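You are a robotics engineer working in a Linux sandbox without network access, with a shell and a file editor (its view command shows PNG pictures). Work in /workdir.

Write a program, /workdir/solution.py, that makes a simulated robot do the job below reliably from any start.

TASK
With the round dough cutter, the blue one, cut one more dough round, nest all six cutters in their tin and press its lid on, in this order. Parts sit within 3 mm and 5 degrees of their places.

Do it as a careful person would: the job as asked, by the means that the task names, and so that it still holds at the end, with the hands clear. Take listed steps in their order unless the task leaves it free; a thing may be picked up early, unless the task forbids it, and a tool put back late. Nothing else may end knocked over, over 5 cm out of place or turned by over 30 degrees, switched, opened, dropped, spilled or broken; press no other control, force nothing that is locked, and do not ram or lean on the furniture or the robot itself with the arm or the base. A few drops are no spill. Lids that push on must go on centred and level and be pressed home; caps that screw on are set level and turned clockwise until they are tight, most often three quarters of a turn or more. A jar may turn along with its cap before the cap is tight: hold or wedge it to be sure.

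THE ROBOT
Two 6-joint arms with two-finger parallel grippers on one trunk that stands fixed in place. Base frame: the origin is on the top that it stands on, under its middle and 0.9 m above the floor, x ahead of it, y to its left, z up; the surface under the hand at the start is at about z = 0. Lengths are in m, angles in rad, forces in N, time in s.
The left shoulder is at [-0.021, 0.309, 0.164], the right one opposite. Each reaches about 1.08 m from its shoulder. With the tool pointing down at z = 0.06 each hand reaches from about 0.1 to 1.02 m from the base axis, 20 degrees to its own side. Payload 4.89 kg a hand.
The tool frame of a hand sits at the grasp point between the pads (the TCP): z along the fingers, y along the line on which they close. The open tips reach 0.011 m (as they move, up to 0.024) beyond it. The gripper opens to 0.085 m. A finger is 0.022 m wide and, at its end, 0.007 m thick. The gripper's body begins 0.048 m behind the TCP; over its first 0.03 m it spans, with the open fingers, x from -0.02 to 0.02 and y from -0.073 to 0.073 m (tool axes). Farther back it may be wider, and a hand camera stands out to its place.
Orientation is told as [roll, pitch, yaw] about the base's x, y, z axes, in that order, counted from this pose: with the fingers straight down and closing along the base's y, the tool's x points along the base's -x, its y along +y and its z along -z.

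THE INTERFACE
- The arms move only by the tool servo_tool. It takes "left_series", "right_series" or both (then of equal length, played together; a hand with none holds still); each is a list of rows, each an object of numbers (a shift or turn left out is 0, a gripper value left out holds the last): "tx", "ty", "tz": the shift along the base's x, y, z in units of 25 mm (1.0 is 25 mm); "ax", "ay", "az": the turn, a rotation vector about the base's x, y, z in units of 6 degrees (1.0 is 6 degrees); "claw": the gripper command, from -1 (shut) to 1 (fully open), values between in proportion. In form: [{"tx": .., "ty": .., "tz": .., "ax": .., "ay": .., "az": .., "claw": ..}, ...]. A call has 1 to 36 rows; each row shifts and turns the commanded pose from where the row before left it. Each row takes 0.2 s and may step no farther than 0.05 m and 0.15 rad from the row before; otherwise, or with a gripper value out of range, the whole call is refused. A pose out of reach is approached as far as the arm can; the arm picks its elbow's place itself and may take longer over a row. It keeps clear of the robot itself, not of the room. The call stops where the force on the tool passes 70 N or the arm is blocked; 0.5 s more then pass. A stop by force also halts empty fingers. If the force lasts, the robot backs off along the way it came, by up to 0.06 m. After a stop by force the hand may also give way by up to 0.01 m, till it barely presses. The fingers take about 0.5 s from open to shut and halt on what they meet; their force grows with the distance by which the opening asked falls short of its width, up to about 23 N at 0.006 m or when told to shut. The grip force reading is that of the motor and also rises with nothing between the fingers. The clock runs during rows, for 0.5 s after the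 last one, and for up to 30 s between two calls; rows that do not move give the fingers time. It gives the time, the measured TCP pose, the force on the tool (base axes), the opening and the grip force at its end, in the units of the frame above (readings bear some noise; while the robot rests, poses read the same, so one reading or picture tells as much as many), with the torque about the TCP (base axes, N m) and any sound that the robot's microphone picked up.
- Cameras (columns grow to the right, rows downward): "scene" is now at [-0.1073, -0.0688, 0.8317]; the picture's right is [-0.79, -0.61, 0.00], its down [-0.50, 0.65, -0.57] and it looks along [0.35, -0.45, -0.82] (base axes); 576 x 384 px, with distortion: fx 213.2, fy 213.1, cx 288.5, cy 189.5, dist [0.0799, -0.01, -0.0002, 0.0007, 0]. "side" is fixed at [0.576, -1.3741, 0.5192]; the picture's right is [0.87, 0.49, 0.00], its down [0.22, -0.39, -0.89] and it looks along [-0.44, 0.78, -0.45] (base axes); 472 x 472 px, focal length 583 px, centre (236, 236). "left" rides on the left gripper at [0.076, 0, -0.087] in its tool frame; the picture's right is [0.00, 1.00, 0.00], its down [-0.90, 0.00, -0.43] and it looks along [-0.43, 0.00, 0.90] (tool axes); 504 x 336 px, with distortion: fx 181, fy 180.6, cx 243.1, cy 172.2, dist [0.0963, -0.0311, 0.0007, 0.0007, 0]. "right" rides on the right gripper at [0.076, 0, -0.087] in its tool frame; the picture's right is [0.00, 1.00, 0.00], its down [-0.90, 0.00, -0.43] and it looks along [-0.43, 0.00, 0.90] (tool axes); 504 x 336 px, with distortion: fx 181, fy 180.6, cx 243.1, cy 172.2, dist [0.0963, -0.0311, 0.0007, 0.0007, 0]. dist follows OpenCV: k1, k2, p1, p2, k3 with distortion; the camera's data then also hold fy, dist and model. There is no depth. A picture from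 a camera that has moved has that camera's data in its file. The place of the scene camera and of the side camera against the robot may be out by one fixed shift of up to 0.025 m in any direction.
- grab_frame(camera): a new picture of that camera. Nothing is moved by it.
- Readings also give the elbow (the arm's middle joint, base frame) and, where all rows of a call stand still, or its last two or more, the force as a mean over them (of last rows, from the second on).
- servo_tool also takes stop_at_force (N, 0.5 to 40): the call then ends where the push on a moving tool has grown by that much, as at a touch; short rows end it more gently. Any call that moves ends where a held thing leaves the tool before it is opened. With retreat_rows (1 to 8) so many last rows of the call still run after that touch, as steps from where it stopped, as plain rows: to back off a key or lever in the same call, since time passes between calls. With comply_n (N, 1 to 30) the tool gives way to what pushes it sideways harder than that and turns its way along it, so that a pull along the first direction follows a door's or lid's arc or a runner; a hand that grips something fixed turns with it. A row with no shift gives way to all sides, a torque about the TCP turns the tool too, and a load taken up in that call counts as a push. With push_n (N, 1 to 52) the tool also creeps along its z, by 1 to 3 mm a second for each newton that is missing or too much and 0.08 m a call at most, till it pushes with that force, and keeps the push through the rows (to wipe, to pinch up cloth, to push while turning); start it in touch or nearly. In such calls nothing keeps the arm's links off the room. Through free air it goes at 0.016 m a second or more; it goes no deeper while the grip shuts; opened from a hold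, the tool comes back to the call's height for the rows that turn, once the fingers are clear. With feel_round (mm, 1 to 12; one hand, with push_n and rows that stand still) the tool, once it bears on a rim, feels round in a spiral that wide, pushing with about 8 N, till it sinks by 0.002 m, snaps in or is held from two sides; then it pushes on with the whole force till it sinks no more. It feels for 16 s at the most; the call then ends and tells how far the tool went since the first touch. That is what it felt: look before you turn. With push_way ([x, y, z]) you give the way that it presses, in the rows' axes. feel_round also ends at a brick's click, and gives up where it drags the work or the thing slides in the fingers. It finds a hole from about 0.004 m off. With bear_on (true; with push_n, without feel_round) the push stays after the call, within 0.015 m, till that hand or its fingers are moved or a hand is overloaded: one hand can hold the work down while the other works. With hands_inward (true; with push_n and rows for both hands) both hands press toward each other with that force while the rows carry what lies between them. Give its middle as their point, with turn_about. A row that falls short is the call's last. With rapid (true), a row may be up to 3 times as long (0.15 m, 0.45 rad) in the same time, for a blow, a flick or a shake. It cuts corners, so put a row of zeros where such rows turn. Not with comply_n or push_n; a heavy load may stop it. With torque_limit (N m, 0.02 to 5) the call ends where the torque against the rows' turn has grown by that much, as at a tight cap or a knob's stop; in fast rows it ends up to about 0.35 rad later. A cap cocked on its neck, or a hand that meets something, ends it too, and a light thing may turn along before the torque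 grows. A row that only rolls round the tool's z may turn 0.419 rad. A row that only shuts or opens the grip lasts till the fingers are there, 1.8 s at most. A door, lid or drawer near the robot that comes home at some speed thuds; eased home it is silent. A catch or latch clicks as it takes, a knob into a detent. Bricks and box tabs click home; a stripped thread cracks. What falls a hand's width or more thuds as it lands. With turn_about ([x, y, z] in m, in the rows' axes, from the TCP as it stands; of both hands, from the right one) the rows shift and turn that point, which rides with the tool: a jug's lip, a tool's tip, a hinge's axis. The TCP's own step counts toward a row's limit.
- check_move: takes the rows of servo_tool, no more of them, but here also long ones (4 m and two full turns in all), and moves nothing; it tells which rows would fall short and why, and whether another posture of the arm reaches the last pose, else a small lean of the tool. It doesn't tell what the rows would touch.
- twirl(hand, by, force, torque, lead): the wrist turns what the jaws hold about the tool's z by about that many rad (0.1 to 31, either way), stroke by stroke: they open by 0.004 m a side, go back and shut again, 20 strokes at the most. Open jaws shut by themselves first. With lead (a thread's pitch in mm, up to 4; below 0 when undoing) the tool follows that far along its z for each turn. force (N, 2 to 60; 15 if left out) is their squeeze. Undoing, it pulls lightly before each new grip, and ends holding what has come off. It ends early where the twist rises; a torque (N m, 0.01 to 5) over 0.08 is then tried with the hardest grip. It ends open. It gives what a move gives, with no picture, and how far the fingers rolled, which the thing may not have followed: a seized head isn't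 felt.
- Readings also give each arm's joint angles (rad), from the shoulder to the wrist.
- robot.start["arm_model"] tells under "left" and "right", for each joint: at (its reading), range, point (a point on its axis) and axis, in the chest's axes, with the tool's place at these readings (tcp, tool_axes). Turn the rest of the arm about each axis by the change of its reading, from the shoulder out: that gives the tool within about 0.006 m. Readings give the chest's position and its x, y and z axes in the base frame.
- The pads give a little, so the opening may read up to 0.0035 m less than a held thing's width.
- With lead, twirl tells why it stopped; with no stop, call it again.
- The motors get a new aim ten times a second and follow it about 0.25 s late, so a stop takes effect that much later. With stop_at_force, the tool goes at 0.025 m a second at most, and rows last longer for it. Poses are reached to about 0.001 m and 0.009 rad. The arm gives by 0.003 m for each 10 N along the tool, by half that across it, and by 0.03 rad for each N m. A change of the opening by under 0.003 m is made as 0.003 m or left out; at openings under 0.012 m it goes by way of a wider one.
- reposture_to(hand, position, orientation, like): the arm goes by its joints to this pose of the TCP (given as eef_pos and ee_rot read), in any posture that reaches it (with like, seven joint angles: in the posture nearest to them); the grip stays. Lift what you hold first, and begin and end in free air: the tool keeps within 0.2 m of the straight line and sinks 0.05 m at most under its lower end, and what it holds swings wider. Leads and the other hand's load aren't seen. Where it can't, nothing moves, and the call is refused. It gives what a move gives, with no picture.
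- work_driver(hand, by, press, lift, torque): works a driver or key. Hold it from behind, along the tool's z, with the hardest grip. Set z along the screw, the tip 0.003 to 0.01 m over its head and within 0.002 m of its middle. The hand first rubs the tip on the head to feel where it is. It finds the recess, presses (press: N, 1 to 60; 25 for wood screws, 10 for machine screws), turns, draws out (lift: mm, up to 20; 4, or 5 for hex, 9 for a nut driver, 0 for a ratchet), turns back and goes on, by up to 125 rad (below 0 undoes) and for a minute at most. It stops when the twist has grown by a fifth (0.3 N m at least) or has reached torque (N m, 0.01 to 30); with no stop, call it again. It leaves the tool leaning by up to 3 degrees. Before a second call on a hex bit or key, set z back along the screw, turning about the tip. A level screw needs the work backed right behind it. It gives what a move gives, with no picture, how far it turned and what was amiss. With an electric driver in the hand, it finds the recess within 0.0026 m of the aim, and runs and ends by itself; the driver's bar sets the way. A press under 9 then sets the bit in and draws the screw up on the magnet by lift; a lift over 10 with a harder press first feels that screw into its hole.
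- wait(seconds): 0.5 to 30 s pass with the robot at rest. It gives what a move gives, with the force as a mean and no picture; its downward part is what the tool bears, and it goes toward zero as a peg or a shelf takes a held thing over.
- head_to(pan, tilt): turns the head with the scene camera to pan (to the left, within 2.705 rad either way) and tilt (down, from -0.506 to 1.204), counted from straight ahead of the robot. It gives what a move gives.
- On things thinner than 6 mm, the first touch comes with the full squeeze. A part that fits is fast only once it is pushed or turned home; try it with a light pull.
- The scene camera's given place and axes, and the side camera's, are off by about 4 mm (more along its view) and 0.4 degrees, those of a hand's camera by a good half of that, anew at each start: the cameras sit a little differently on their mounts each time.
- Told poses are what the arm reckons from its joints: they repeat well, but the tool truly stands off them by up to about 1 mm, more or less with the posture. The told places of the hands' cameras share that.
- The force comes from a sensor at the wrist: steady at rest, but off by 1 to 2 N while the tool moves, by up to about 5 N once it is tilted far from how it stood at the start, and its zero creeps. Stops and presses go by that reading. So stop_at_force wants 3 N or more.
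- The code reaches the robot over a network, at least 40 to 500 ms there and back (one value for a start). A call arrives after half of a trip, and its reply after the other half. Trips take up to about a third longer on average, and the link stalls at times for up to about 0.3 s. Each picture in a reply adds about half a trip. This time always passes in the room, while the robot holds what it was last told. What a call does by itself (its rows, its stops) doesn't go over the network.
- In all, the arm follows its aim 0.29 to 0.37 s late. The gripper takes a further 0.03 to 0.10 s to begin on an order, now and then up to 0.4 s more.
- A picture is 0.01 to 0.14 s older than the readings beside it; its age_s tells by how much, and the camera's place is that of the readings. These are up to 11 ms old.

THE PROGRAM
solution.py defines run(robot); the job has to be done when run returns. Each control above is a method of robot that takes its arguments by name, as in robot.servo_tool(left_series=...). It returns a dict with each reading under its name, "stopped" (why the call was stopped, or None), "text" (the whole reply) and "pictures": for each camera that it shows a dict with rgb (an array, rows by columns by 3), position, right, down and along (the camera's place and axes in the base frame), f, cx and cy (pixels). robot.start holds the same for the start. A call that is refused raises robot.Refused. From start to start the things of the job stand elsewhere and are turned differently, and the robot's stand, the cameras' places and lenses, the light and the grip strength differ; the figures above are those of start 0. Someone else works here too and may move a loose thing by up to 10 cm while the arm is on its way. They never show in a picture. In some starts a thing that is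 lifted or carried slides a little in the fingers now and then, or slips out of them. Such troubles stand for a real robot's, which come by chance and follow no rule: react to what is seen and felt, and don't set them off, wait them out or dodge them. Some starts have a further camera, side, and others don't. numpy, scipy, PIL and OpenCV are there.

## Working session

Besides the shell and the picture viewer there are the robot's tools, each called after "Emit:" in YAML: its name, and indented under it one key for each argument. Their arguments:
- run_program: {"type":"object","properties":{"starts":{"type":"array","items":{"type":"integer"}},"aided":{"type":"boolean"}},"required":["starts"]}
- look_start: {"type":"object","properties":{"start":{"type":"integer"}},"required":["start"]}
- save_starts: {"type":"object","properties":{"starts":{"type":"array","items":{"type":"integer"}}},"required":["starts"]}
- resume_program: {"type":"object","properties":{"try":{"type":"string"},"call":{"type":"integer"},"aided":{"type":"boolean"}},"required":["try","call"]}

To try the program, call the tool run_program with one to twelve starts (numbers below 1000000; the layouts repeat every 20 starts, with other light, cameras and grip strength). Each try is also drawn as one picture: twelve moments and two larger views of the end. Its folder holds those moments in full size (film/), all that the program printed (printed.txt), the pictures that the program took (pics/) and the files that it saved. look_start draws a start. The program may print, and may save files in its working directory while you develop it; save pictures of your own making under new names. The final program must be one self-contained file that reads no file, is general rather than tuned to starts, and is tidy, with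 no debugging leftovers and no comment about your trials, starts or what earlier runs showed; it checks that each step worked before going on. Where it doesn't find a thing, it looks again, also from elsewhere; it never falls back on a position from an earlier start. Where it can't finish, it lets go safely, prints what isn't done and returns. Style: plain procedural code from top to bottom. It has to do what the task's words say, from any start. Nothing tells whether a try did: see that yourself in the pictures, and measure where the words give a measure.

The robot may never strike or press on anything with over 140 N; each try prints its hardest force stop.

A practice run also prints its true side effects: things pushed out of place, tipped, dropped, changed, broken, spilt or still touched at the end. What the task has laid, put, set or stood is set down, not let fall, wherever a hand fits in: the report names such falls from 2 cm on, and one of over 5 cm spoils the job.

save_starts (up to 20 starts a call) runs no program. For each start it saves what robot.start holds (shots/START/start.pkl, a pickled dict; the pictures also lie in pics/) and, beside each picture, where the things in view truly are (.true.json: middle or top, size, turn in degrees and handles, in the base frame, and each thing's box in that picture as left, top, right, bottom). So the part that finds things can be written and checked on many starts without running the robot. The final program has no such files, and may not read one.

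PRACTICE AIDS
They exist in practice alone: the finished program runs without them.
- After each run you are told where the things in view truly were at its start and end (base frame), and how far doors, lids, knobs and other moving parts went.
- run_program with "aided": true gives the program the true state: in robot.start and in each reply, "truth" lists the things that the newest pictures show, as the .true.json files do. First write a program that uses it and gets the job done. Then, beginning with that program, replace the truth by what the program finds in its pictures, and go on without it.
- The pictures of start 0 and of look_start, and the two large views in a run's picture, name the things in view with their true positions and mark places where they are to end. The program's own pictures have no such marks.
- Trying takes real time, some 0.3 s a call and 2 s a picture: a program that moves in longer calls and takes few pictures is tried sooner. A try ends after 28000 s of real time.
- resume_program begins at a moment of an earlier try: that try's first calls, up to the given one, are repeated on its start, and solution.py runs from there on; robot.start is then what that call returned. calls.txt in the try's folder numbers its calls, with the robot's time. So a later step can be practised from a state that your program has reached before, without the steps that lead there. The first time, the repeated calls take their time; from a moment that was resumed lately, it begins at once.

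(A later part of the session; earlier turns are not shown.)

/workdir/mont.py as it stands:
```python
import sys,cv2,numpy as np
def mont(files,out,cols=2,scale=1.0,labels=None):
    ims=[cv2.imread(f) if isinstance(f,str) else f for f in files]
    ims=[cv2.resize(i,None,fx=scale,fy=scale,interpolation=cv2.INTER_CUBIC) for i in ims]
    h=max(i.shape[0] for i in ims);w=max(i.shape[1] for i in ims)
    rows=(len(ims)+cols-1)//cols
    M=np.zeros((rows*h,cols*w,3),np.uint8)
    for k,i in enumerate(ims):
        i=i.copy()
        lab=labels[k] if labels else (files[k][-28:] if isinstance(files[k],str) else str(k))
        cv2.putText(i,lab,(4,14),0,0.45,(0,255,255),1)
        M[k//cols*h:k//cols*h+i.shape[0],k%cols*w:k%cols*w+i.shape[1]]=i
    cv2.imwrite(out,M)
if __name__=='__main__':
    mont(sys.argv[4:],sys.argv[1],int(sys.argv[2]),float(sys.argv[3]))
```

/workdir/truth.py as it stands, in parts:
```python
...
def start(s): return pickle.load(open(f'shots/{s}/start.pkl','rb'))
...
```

View /workdir/v/a.png

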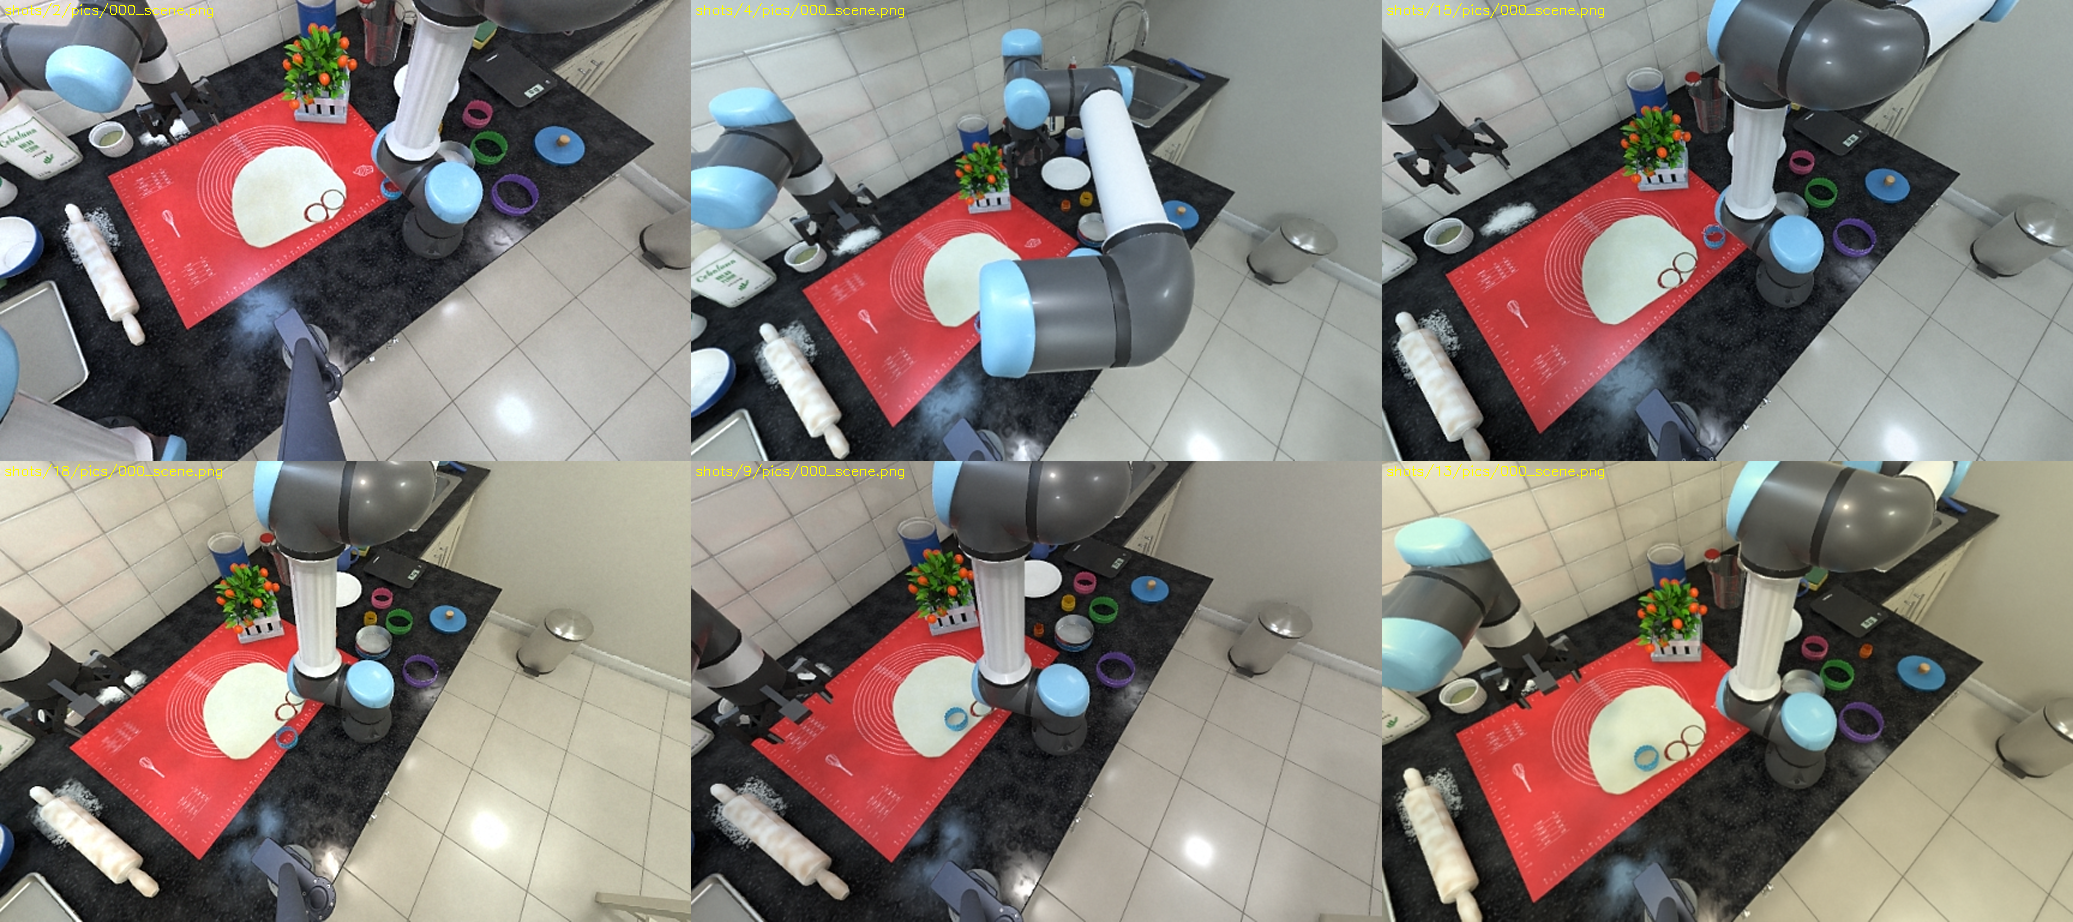

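View /workdir/v/b.png

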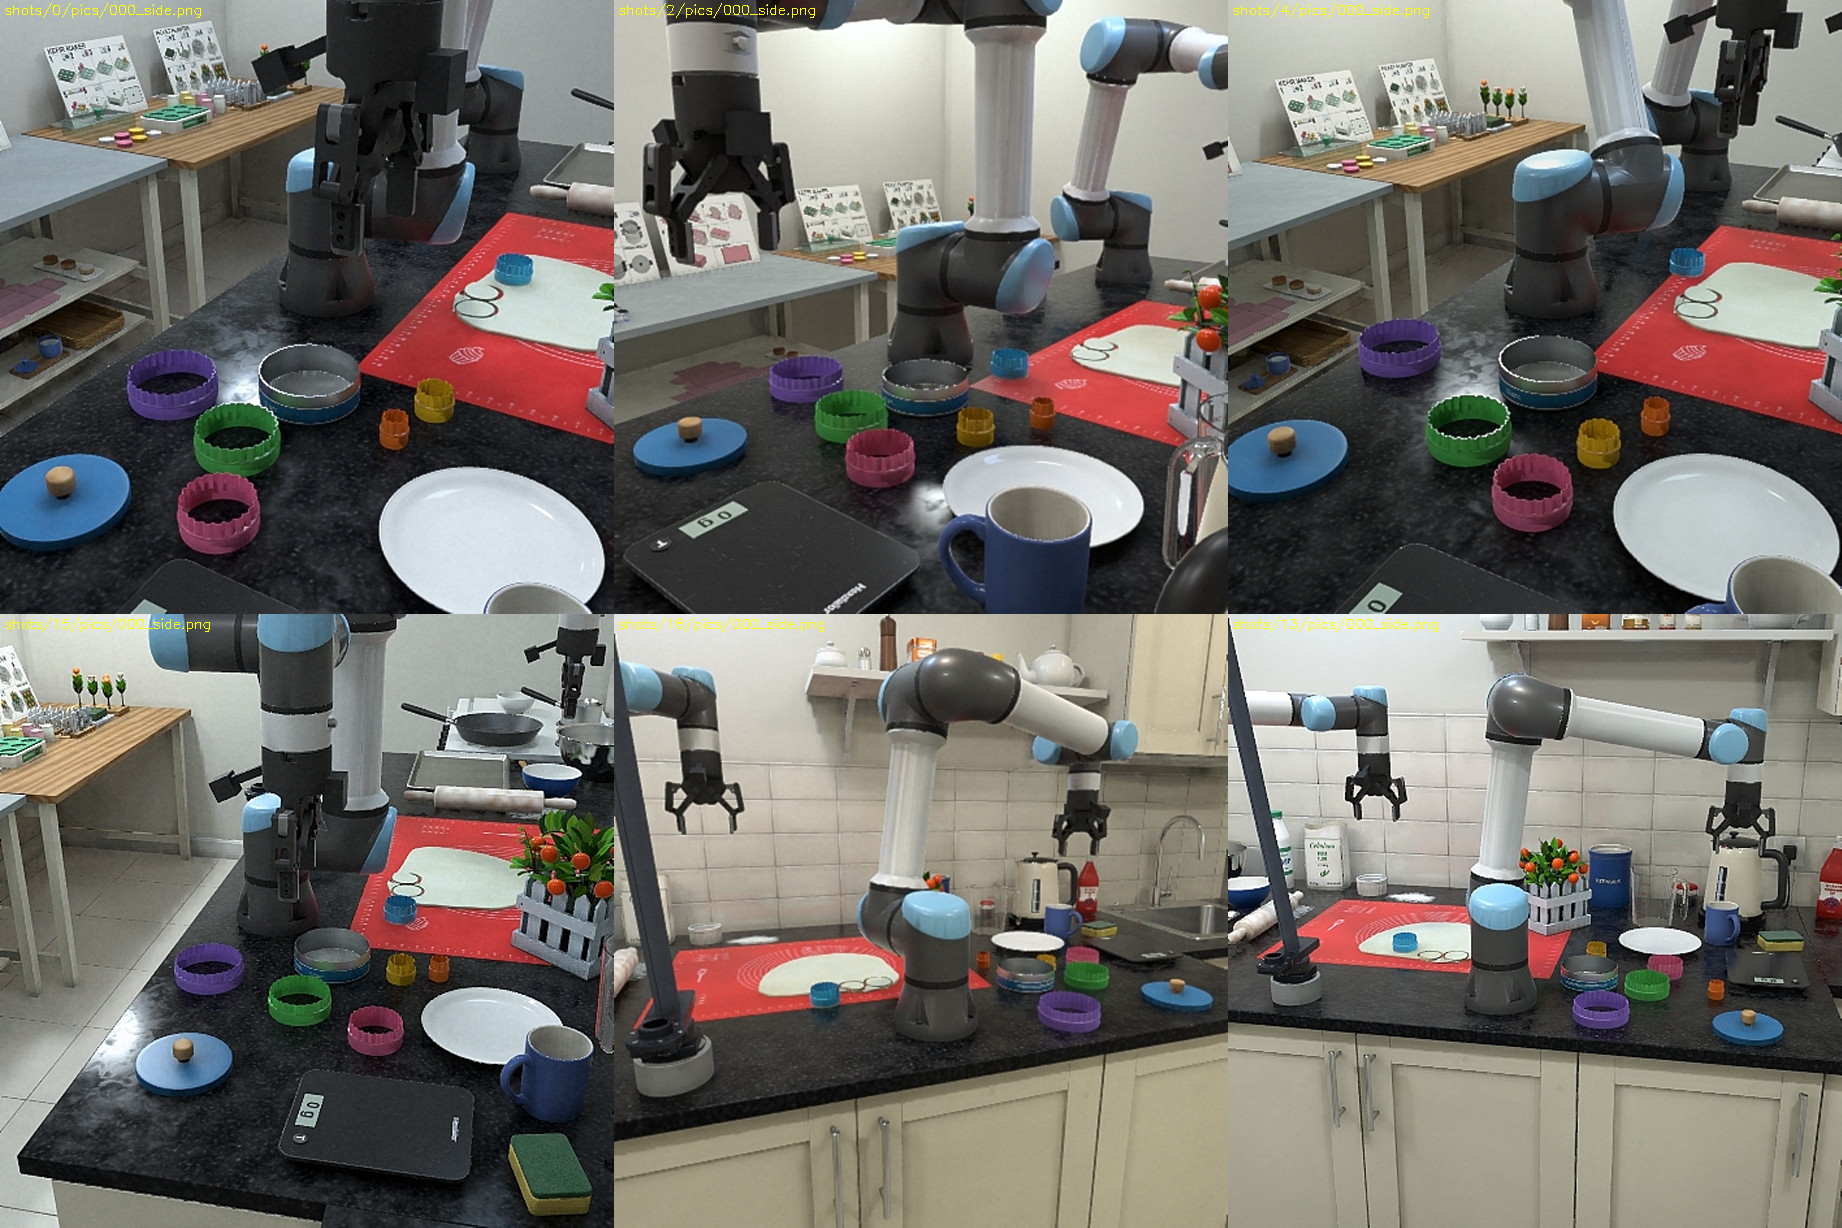

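```bash
cd /workdir; cat > lib0.py <<'E'
import math, pickle, time
import numpy as np, cv2
from scipy.spatial.transform import Rotation as Rot
R0=np.diag([-1.,1.,-1.])
class S: pass
st=S()
def init(robot):
    st.robot=robot; st.last=robot.start; st.n=0
def pose(h):
    return np.array(st.last[h+'_eef_pos']), Rot.from_euler('xyz',st.last[h+'_ee_rot'])
def rows_to(h,p,yaw=None,rot=None,claw=None,step=0.03,astep=0.12,frm=None):
    p0,r0=frm or pose(h)
    r1=r0 if (yaw is None and rot is None) else (rot if rot is not None else Rot.from_euler('z',yaw))
    d=np.array(p)-p0; w=(r1*r0.inv()).as_rotvec()
    n=max(1,math.ceil(np.linalg.norm(d)/step),math.ceil(np.linalg.norm(w)/astep))
    d=d/n/0.025; w=w/n/math.radians(6)
    r=dict(tx=d[0],ty=d[1],tz=d[2],ax=w[0],ay=w[1],az=w[2])
    if claw is not None: r['claw']=claw
    return [{k:float(v) for k,v in r.items()} for _ in range(n)]
def brief(h,r,tag=''):
    print(tag,'t',r['clock'],'p',r[h+'_eef_pos'],'r',r[h+'_ee_rot'],'F',r[h+'_force'],'T',r[h+'_ft_torque'],'w',r[h+'_width'],'g',r[h+'_gripper_force'],'stop',r['stopped'],list(r.get('pictures',{})))
def servo(h,rows,tag='',**kw):
    for i in range(0,len(rows),36):
        st.last=st.robot.servo_tool(**{h+'_series':rows[i:i+36]},**kw)
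        brief(h,st.last,tag)
        if st.last['stopped']: break
    return st.last
def move(h,p,yaw=None,rot=None,claw=None,step=0.03,tag='',**kw):
    return servo(h,rows_to(h,p,yaw,rot,claw,step),tag,**kw)
def snap(cam,name):
    r=st.robot.grab_frame(camera=cam)
    pic=r['pictures'][cam]
    pickle.dump(dict(pic=pic,truth=r.get('truth'),last={k:v for k,v in st.last.items() if k not in('pictures',)}),open(f'{name}.pkl','wb'))
    return r
def find(T,name):
    for t in T:
        if t['name']==name: return t
E
cat lib0.py > solution.py; cat >> solution.py <<'E'
def run(robot):
    init(robot)
    T=robot.start['truth']; print(type(T), [t['name'] for t in T])
    h='right'
    r=move(h,[0.27,-0.85,0.15],0.0); print(r['text']); print(r.keys())
    r=snap('right','a0'); print(r['text']); print(r.keys())
    r=robot.check_move(right_series=rows_to(h,[0.15,-0.5,0.04],0.0,step=0.05)); print(r['text']); print(r)
    for i,n in enumerate(['large dough cutter','wide dough cutter','cutter tin lid','giant dough cutter','cutter tin','tiny dough cutter','small dough cutter']):
        c=np.array(find(T,n)['centre'])
        yaw=-0.8
        move(h,[c[0],c[1],0.10],yaw,tag=n); snap('right',f'b{i}a')
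        move(h,[c[0],c[1],0.06],yaw,tag=n); snap('right',f'b{i}b')
        move(h,[c[0],c[1],0.10],yaw,tag=n)
    move(h,[0.36,-0.45,0.15],0.0)
    move(h,[0.36,-0.26,0.15],0.0); snap('right','c0')
    move(h,[0.302,-0.232,0.07],0.0); snap('right','c1')
    r=robot.wait(seconds=0.5); print(r['text'])
E
```

```text
(no output)
```

Emit:
run_program:
  starts: [0]
  aided: true

```text
start 0: the program ran to its end; ended at 39 s after 44 calls; force stops 0; side effects: none; picture: runs/003_start0/film.png
truly, at the start (base frame, m): round dough cutter middle [0.302, -0.232, 0.025], turned -83.0 degrees; dough sheet middle [0.389, -0.266, 0.004]; cutter tin middle [0.181, -0.687, 0.022], turned -93.0 degrees; giant dough cutter middle [0.03, -0.761, 0.017], turned 172.0 degrees; wide dough cutter middle [0.162, -0.815, 0.017], turned -90.0 degrees; large dough cutter middle [0.213, -0.921, 0.017], turned 175.0 degrees; small dough cutter middle [0.324, -0.638, 0.017], turned -102.0 degrees; tiny dough cutter middle [0.306, -0.715, 0.017], turned -78.0 degrees; cutter tin lid middle [0.059, -0.973, 0.019], turned 19.0 degrees; serving plate middle [0.45, -0.83, 0.01], turned -90.0 degrees; mug middle [0.51, -0.985, 0.048], turned -150.0 degrees; silicone baking mat middle [0.45, -0.25, 0.0], its own corners [[0.199, 0.1, 0.0], [0.198, -0.6, 0.0], [0.701, -0.6, 0.0], [0.702, 0.1, 0.0]], 99% lying open; rolling pin middle [0.43, 0.19, 0.028], turned 2.0 degrees; kitchen scale middle [0.32, -1.07, 0.009], turned -90.0 degrees; measuring jug middle [0.64, -0.815, 0.073], turned -120.0 degrees; kettle lid middle [0.715, -1.017, 0.215], turned to -0.0 degrees (shut 0.0, open 82.0)
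truly, at the end (base frame, m): round dough cutter middle [0.302, -0.232, 0.025], turned -83.0 degrees; dough sheet middle [0.389, -0.266, 0.004]; cutter tin middle [0.181, -0.687, 0.022], turned -93.0 degrees; giant dough cutter middle [-0.029, -0.764, 0.017], turned 169.0 degrees; wide dough cutter middle [0.162, -0.815, 0.017], turned -90.0 degrees; large dough cutter middle [0.213, -0.921, 0.017], turned 175.0 degrees; small dough cutter middle [0.324, -0.638, 0.017], turned -102.0 degrees; tiny dough cutter middle [0.306, -0.715, 0.017], turned -78.0 degrees; cutter tin lid middle [0.059, -0.973, 0.019], turned 19.0 degrees; dough round middle [0.274, -0.304, 0.006]; dough scrap middle [0.252, -0.345, 0.004]; dough round middle [0.284, -0.364, 0.005]; silicone baking mat middle [0.45, -0.25, 0.0], its own corners [[0.199, 0.1, 0.0], [0.198, -0.6, 0.0], [0.701, -0.6, 0.0], [0.702, 0.1, 0.0]], 99% lying open; rolling pin middle [0.43, 0.19, 0.028], turned 2.0 degrees; artificial mandarin plant middle [0.568, -0.518, 0.119], turned -40.0 degrees; oil dish middle [0.79, 0.04, 0.023], turned -90.0 degrees
truly, parts that move: kettle lid turns from 0 (shut) to 82 (open) degrees: -0 at the start, -0 to -0 on the way, -0 at the end; kitchen scale tare button slides from 0 (shut) to 2 (open) mm: -0 at the start, -0 to -0 on the way, -0 at the end
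2] w 0.0851 g 0.1 stop None []
cutter tin t 21.6 p [0.1813, -0.6866, 0.1002] r [0.0, 0.004, -0.798] F [0.1, -0.8, 1.3] T [0.1, 0.01, 0.0] w 0.0851 g 0.1 stop None []
cutter tin t 22.8 p [0.1812, -0.6869, 0.06] r [0.002, -0.003, -0.806] F [0.6, -1.2, 0.7] T [0.16, 0.1, 0.01] w 0.0851 g 0.2 stop None []
cutter tin t 24.0 p [0.1807, -0.6871, 0.1003] r [-0.002, 0.002, -0.797] F [0.0, -0.1, 0.2] T [0.01, 0.03, 0.0] w 0.0851 g 0.1 stop None []
tiny dough cutter t 25.7 p [0.3067, -0.7157, 0.0996] r [-0.002, 0.006, -0.798] F [0.8, -0.2, 1.4] T [0.02, 0.14, 0.0] w 0.0851 g 0.1 stop None []
tiny dough cutter t 26.8 p [0.3055, -0.7145, 0.0607] r [-0.001, -0.007, -0.806] F [-0.4, -1.2, 1.0] T [0.15, -0.03, 0.01] w 0.0851 g 0.0 stop None []
tiny dough cutter t 28.0 p [0.3063, -0.715, 0.0995] r [0.0, -0.007, -0.797] F [0.5, 0.1, 0.0] T [-0.03, 0.09, -0.01] w 0.0851 g 0.1 stop None []
small dough cutter t 29.3 p [0.3242, -0.6378, 0.1] r [-0.002, 0.002, -0.798] F [0.3, -0.9, -0.4] T [0.14, 0.07, -0.01] w 0.0851 g 0.0 stop None []
small dough cutter t 30.5 p [0.324, -0.6375, 0.0597] r [0.0, 0.004, -0.798] F [0.0, -0.3, 1.3] T [0.04, 0.03, 0.0] w 0.0851 g 0.0 stop None []
small dough cutter t 31.7 p [0.3235, -0.6388, 0.1006] r [0.009, 0.002, -0.807] F [-0.3, -1.0, 0.7] T [0.14, -0.02, 0.0] w 0.0851 g 0.1 stop None []
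 t 33.9 p [0.3598, -0.4499, 0.15] r [0.0, -0.002, 0.005] F [0.2, -1.5, 0.5] T [0.2, 0.03, 0.0] w 0.0851 g 0.0 stop None []
 t 36.2 p [0.36, -0.26, 0.1506] r [-0.003, 0.003, -0.004] F [0.2, -1.2, 1.2] T [0.16, 0.02, 0.0] w 0.0851 g 0.0 stop None []
 t 37.8 p [0.3021, -0.2327, 0.0691] r [-0.002, -0.003, -0.002] F [-0.2, -1.0, 1.7] T [0.14, 0.01, 0.01] w 0.0851 g 0.0 stop None []
clock: 38.9
left_eef_pos: [0.4721, -0.0472, 0.299]
left_ee_rot: [0.0, 0.0, 0.0]
left_force: [-0.2, 0.0, 0.1]
left_mean force: [-0.23, -0.13, -0.11]
left_ft_torque: [0.01, -0.04, 0.01]
left_width: 0.0851
left_gripper_force: 0.0
left_joint angles: [0.632, 0.281, 0.0, 1.37, 1.651, 1.571, 0.632]
left_elbow: [0.1509, 0.3452, 0.572]
right_eef_pos: [0.302, -0.2328, 0.0692]
right_ee_rot: [0.0, -0.002, -0.002]
right_force: [-0.1, -0.6, 1.8]
right_mean force: [-0.11, -0.73, 1.66]
right_ft_torque: [0.08, 0.01, 0.0]
right_width: 0.0851
right_gripper_force: 0.0
right_joint angles: [0.206, -0.279, 0.0, 2.581, 2.304, 1.571, 0.208]
right_elbow: [-0.056, -0.4369, 0.5728]
chest position: [-0.0, -0.0001, 0.1641]
chest axes: [[1.0, 0.0, 0.0], [0.0, 1.0, 0.0], [0.0, 0.0, 1.0]]
head pan, tilt: [-0.916, 0.965]
```

```bash
cd /workdir; ls runs/003_start0 runs/003_start0/pics | head -80; head -c 7000 runs/003_start0/printed.txt; head -20 runs/003_start0/calls.txt
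```

```text
runs/003_start0:
a0.pkl
b0a.pkl
b0b.pkl
b1a.pkl
b1b.pkl
b2a.pkl
b2b.pkl
b3a.pkl
b3b.pkl
b4a.pkl
b4b.pkl
b5a.pkl
b5b.pkl
b6a.pkl
b6b.pkl
c0.pkl
c1.pkl
calls.txt
film
film.png
pics
printed.txt
solution.py

runs/003_start0/pics:
000_left.json
000_left.png
000_right.json
000_right.png
000_scene.json
000_scene.png
000_side.json
000_side.png
002_right.json
002_right.png
005_right.json
005_right.png
008_right.json
008_right.png
011_right.json
011_right.png
013_right.json
013_right.png
017_right.json
017_right.png
019_right.json
019_right.png
023_right.json
023_right.png
025_right.json
025_right.png
028_right.json
028_right.png
031_right.json
031_right.png
034_right.json
034_right.png
036_right.json
036_right.png
040_right.json
040_right.png
042_right.json
042_right.png
047_right.json
047_right.png
049_right.json
049_right.png
<class 'list'> ['round dough cutter', 'dough sheet', 'cutter tin', 'giant dough cutter', 'wide dough cutter', 'large dough cutter', 'small dough cutter', 'tiny dough cutter', 'cutter tin lid', 'serving plate', 'mug', 'silicone baking mat', 'rolling pin', 'kitchen scale', 'measuring jug', 'kettle lid']
 t 2.1 p [0.2697, -0.8497, 0.1496] r [0.0, -0.003, 0.0] F [0.4, -1.2, 0.7] T [0.16, 0.07, 0.0] w 0.0851 g 0.0 stop None []
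clock: 2.1
left_eef_pos: [0.4721, -0.0474, 0.2991]
left_ee_rot: [0.0, 0.0, 0.0]
left_force: [0.1, 0.3, 0.1]
left_ft_torque: [-0.04, 0.01, 0.0]
left_width: 0.0851
left_gripper_force: 0.1
left_joint angles: [0.632, 0.281, 0.0, 1.37, 1.651, 1.571, 0.632]
left_elbow: [0.1509, 0.3452, 0.572]
right_eef_pos: [0.2697, -0.8497, 0.1496]
right_ee_rot: [0.0, -0.003, 0.0]
right_force: [0.4, -1.2, 0.7]
right_ft_torque: [0.16, 0.07, 0.0]
right_width: 0.0851
right_gripper_force: 0.0
right_joint angles: [-1.401, 0.045, 0.0, 2.051, 2.098, 1.567, -1.401]
right_elbow: [0.0701, -0.438, 0.589]
right joints allow a turn about the tool's z of: [4.363, -1.571]
chest position: [-0.0, -0.0001, 0.1641]
chest axes: [[1.0, 0.0, 0.0], [0.0, 1.0, 0.0], [0.0, 0.0, 1.0]]
head pan, tilt: [-0.916, 0.965]
dict_keys(['stopped', 'text', 'clock', 'left_eef_pos', 'left_ee_rot', 'left_force', 'left_ft_torque', 'left_width', 'left_gripper_force', 'left_joint angles', 'left_elbow', 'right_eef_pos', 'right_ee_rot', 'right_force', 'right_ft_torque', 'right_width', 'right_gripper_force', 'right_joint angles', 'right_elbow', "right joints allow a turn about the tool's z of", 'chest position', 'chest axes', 'head pan, tilt', 'truth', 'pictures'])
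taken
dict_keys(['stopped', 'text', 'taken', 'truth', 'pictures'])
right hand would fall short: row 7, 8 (row 7: the arm would meet the robot's body; short by 0.048 m and 0.0 rad; no clear posture reaches the last pose from here)
{'stopped': None, 'text': "right hand would fall short: row 7, 8 (row 7: the arm would meet the robot's body; short by 0.048 m and 0.0 rad; no clear posture reaches the last pose from here)", 'right hand would fall short': "row 7, 8 (row 7: the arm would meet the robot's body; short by 0.048 m and 0.0 rad; no clear posture reaches the last pose from here)", 'truth': [{'name': 'round dough cutter', 'centre': [0.302, -0.232, 0.025], 'size': [0.061, 0.061, 0.034], 'yaw': -83.0, 'tilt': 0, 'foot_top_z': [0.008, 0.042]}, {'name': 'dough sheet', 'centre': [0.389, -0.266, 0.004], 'corners': [[0.494, -0.379, 0.008], [0.482, -0.166, 0.008], [0.276, -0.133, 0.008], [0.267, -0.394, 0.008]], 'top_z': 0.008}, {'name': 'cutter tin', 'centre': [0.181, -0.687, 0.022], 'size': [0.123, 0.123, 0.043], 'yaw': -93.0, 'tilt': 0, 'foot_top_z': [0.0, 0.043]}, {'name': 'giant dough cutter', 'centre': [0.03, -0.761, 0.017], 'size': [0.111, 0.111, 0.034], 'yaw': 172.0, 'tilt': 0, 'foot_top_z': [0.0, 0.034]}, {'name': 'wide dough cutter', 'centre': [0.162, -0.815, 0.017], 'size': [0.095, 0.095, 0.034], 'yaw': -90.0, 'tilt': 0, 'foot_top_z': [0.0, 0.034]}, {'name': 'large dough cutter', 'centre': [0.213, -0.921, 0.017], 'size': [0.079, 0.079, 0.034], 'yaw': 175.0, 'tilt': 0, 'foot_top_z': [0.0, 0.034]}, {'name': 'small dough cutter', 'centre': [0.324, -0.638, 0.017], 'size': [0.047, 0.047, 0.034], 'yaw': -102.0, 'tilt': 0, 'foot_top_z': [0.0, 0.034]}, {'name': 'tiny dough cutter', 'centre': [0.306, -0.715, 0.017], 'size': [0.033, 0.033, 0.034], 'yaw': -78.0, 'tilt': 0, 'foot_top_z':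 [0.0, 0.034]}, {'name': 'cutter tin lid', 'centre': [0.059, -0.973, 0.019], 'size': [0.131, 0.131, 0.038], 'yaw': 19.0, 'tilt': 0, 'foot_top_z': [0.0, 0.038]}, {'name': 'serving plate', 'centre': [0.45, -0.83, 0.01], 'size': [0.2, 0.197, 0.02], 'yaw': -90.0, 'tilt': 0, 'foot_top_z': [0.0, 0.02]}, {'name': 'kitchen scale', 'centre': [0.32, -1.07, 0.009], 'size': [0.17, 0.22, 0.018], 'yaw': -90.0, 'tilt': 0, 'foot_top_z': [0.0, 0.018]}, {'name': 'mug', 'centre': [0.51, -0.985, 0.048], 'size': [0.116, 0.078, 0.095], 'yaw': -150.0, 'tilt': 0, 'foot_top_z': [0.0, 0.095], 'handles': [[0.463, -1.012, 0.056]]}, {'name': 'kitchen scale tare button', 'centre': [0.234, -1.125, 0.019], 'handles': [[0.234, -1.125, 0.021]], 'moves': 'slides', 'axis': [0.0, 0.0, -1.0], 'now': -0.0, 'shut_open': [0.0, 0.002]}, {'name': 'silicone baking mat', 'centre': [0.45, -0.25, 0.0], 'corners': [[0.701, -0.6, 0.0], [0.702, 0.1, 0.0], [0.199, 0.1, 0.0], [0.198, -0.6, 0.0]], 'top_z': 0.0, 'own_corners': [[0.199, 0.1, 0.0], [0.198, -0.6, 0.0], [0.701, -0.6, 0.0], [0.702, 0.1, 0.0]], 'lies_open': 0.99}, {'name': 'rolling pin', 'centre': [0.43, 0.19, 0.028], 'size': [0.42, 0.055, 0.055], 'yaw': 2.0, 'tilt': 0, 'foot_top_z': [0.0, 0.055], 'handles': [[0.26, 0.184, 0.028], [0.6, 0.196, 0.028]]}, {'name': 'measuring jug', 'centre': [0.64, -0.815, 0.073], 'size': [0.173, 0.12, 0.145], 'yaw': -120.0, 'tilt': 0, 'foot_top_z': [0.0, 0.145], 'handles': [[0.6, -0.885, 0.08]]}], 'pictures': {}}
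large dough cutter t 4.3 p [0.2136, -0.9218, 0.0999] r [0.003, 0.003, -0.799] F [0.1, -0.9, 1.2] T [0.12, 0.04, 0.01] w 0.0851 g 0.0 stop None []
large dough cutter t 5.5 p [0.2128, -0.9202, 0.0605] r [-0.006, -0.003, -0.797] F [-0.4, -0.6, 1.3] T [0.07, -0.05, 0.02] w 0.0851 g 0.0 stop None []
large dough cutter t 6.7 p [0.2134, -0.9208, 0.0998] r [0.0, 0.003, -0.805] F [0.4, -0.4, 0.1] T [0.05, 0.07, -0.03] w 0.0851 g 0.1 stop None []
wide dough cutter t 8.2 p [0.1616, -0.815, 0.0999] r [0.001, 0.0, -0.805] F [0.5, -0.9, 1.0] T [0.13, 0.08, 0.0] w 0.0851 g 0.1 stop None []
wide dough cutter t 9.4 p [0.1624, -0.8146, 0.0602] r [0.002, 0.0, -0.795] F [0.0, -0.5, 1.3] T [0.05, 0.02, 0.0] w 0.0851 g 0.1 stop None []
wide dough cutter t 10.6 p [0.1621, -0.8158, 0.1001] r [0.002, -0.003, -0.796] F [0.6, 0.0, -0.2] T [-0.02, 0.1, 0.0] w 0.0851 g 0.1 stop None []
cutter tin lid t 12.7 p [0.0591, -0.9731, 0.0998] r [0.0, 0.002, -0.803] F [-0.4, -0.9, 0.9] T [0.12, -0.03, 0.01] w 0.0851 g 0.1 stop None []
cutter tin lid t 13.8 p [0.0589, -0.9731, 0.0605] r [-0.002, 0.002, -0.803] F [0.1, -0.8, 1.0] T [0.1, 0.03, 0.03] w 0.0851 g 0.0 stop None []
cutter tin lid t 15.0 p [0.059, -0.9732, 0.0995] r [0.002, -0.002, -0.796] F [0.6, 0.4, 0.7] T [-0.07, 0.11, -0.01] w 0.0851 g 0.0 stop None []
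giant dough cutter t 17.3 p [0.0304, -0.7614, 0.1002] r [-0.004, -0.004, -0.805] F [0.2, -0.9, 0.4] T [0.13, 0.05, 0.0] w 0.0851 g 0.1 stop None []
giant dough cutter t 18.5 p [0.0296, -0.7605, 0.0606] r [0.002, 0.002, -0.796] F [0.0, -0.1, 1.0] T [0.01, 0.02, 0.01] w 0.0851 g 0.0 stop None []
giant dough cutter t 19.7 p [0.03, -0.7614, 0.0997] r [0.0, 0.002, -0.798] F [-0.3, 0.0, 0.6] T [-0.01, -0.02, -0.02] w 0.0851 g 0.1 stop None []
cutter tin t 21.6 p [0.1813, -0.6866, 0.1002] r [0.0, 0.004, -0.798] F [0.1, -0.8, 1.3] T [0.1, 0.01, 0.0] w 0.0851 g 0.1 stop None []
cutter tin t 22.8 p [0.1812, -0.6869, 0.06] r [0.002, -0.003, -0.806] F [0.6, -1.2, 0.7] T [0.16, 0.1, 0.01] w 0.0851 g 0.2 stop None []
cutter tin t 24.0 p [0.1807, -0.6871, 0.1003] r [-0.002,1 2.1 s servo_tool
2 2.2 s grab_frame
3 2.2 s check_move
4 4.3 s servo_tool
5 4.4 s grab_frame
6 5.5 s servo_tool
7 5.6 s grab_frame
8 6.7 s servo_tool
9 8.2 s servo_tool
10 8.2 s grab_frame
11 9.4 s servo_tool
12 9.4 s grab_frame
13 10.6 s servo_tool
14 12.7 s servo_tool
15 12.7 s grab_frame
16 13.8 s servo_tool
17 13.9 s grab_frame
18 15.0 s servo_tool
19 17.3 s servo_tool
20 17.4 s grab_frame
```

View /workdir/runs/003_start0/film.png

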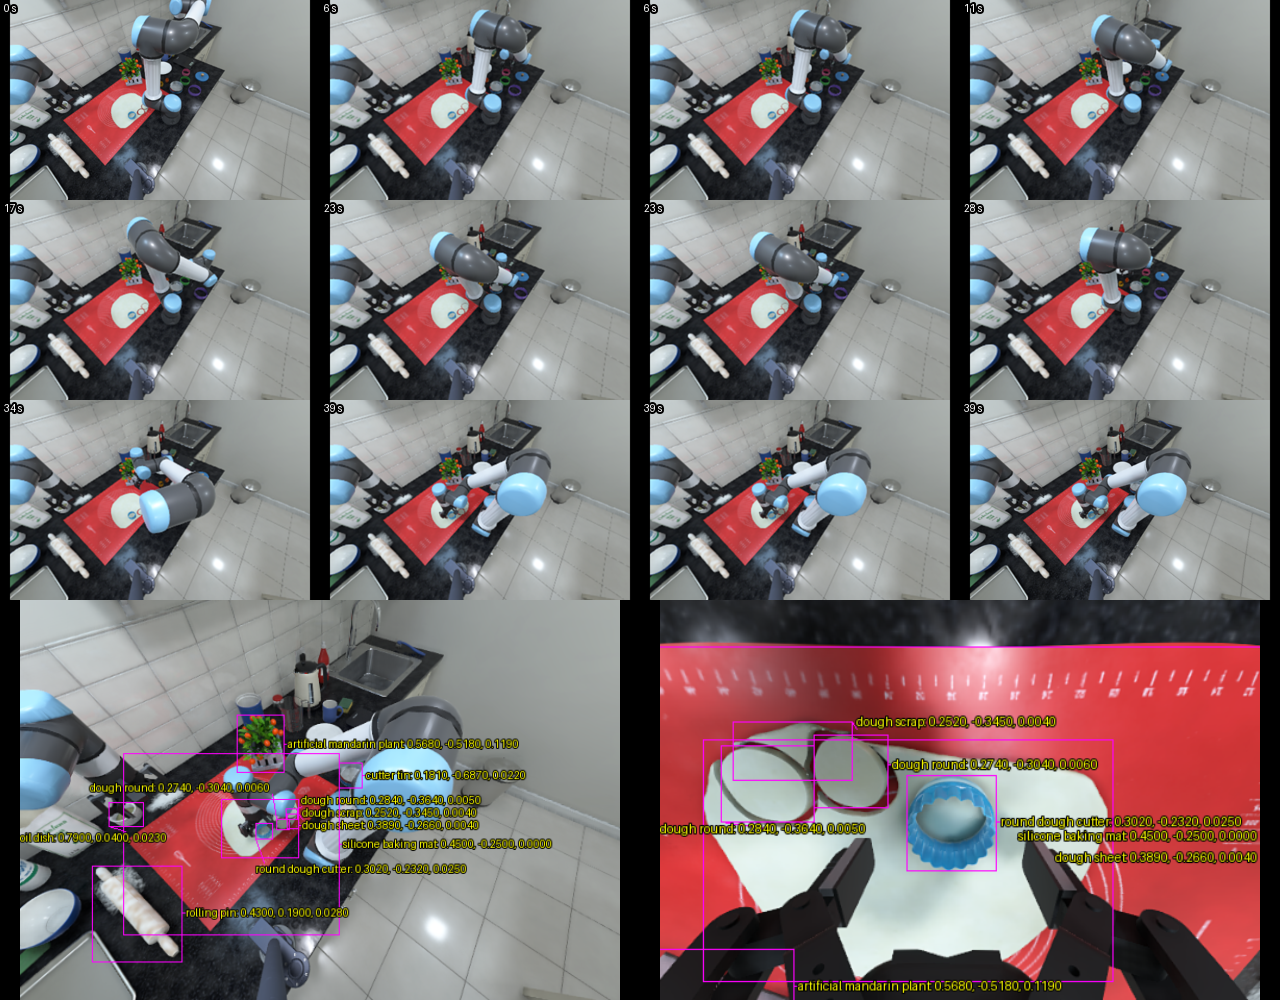

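```bash
cd /workdir; P=runs/003_start0/pics; python3 mont.py v/a.png 2 1.9 $P/{007,008,013,019,025,031,036}_right.png 2>/dev/null || python3 mont.py v/a.png 2 1.9 $P/{008,013,019,025,031,036}_right.png; python3 mont.py v/b.png 2 1.9 $P/{002,042,047,049}_right.png
```

```text
(no output)
```

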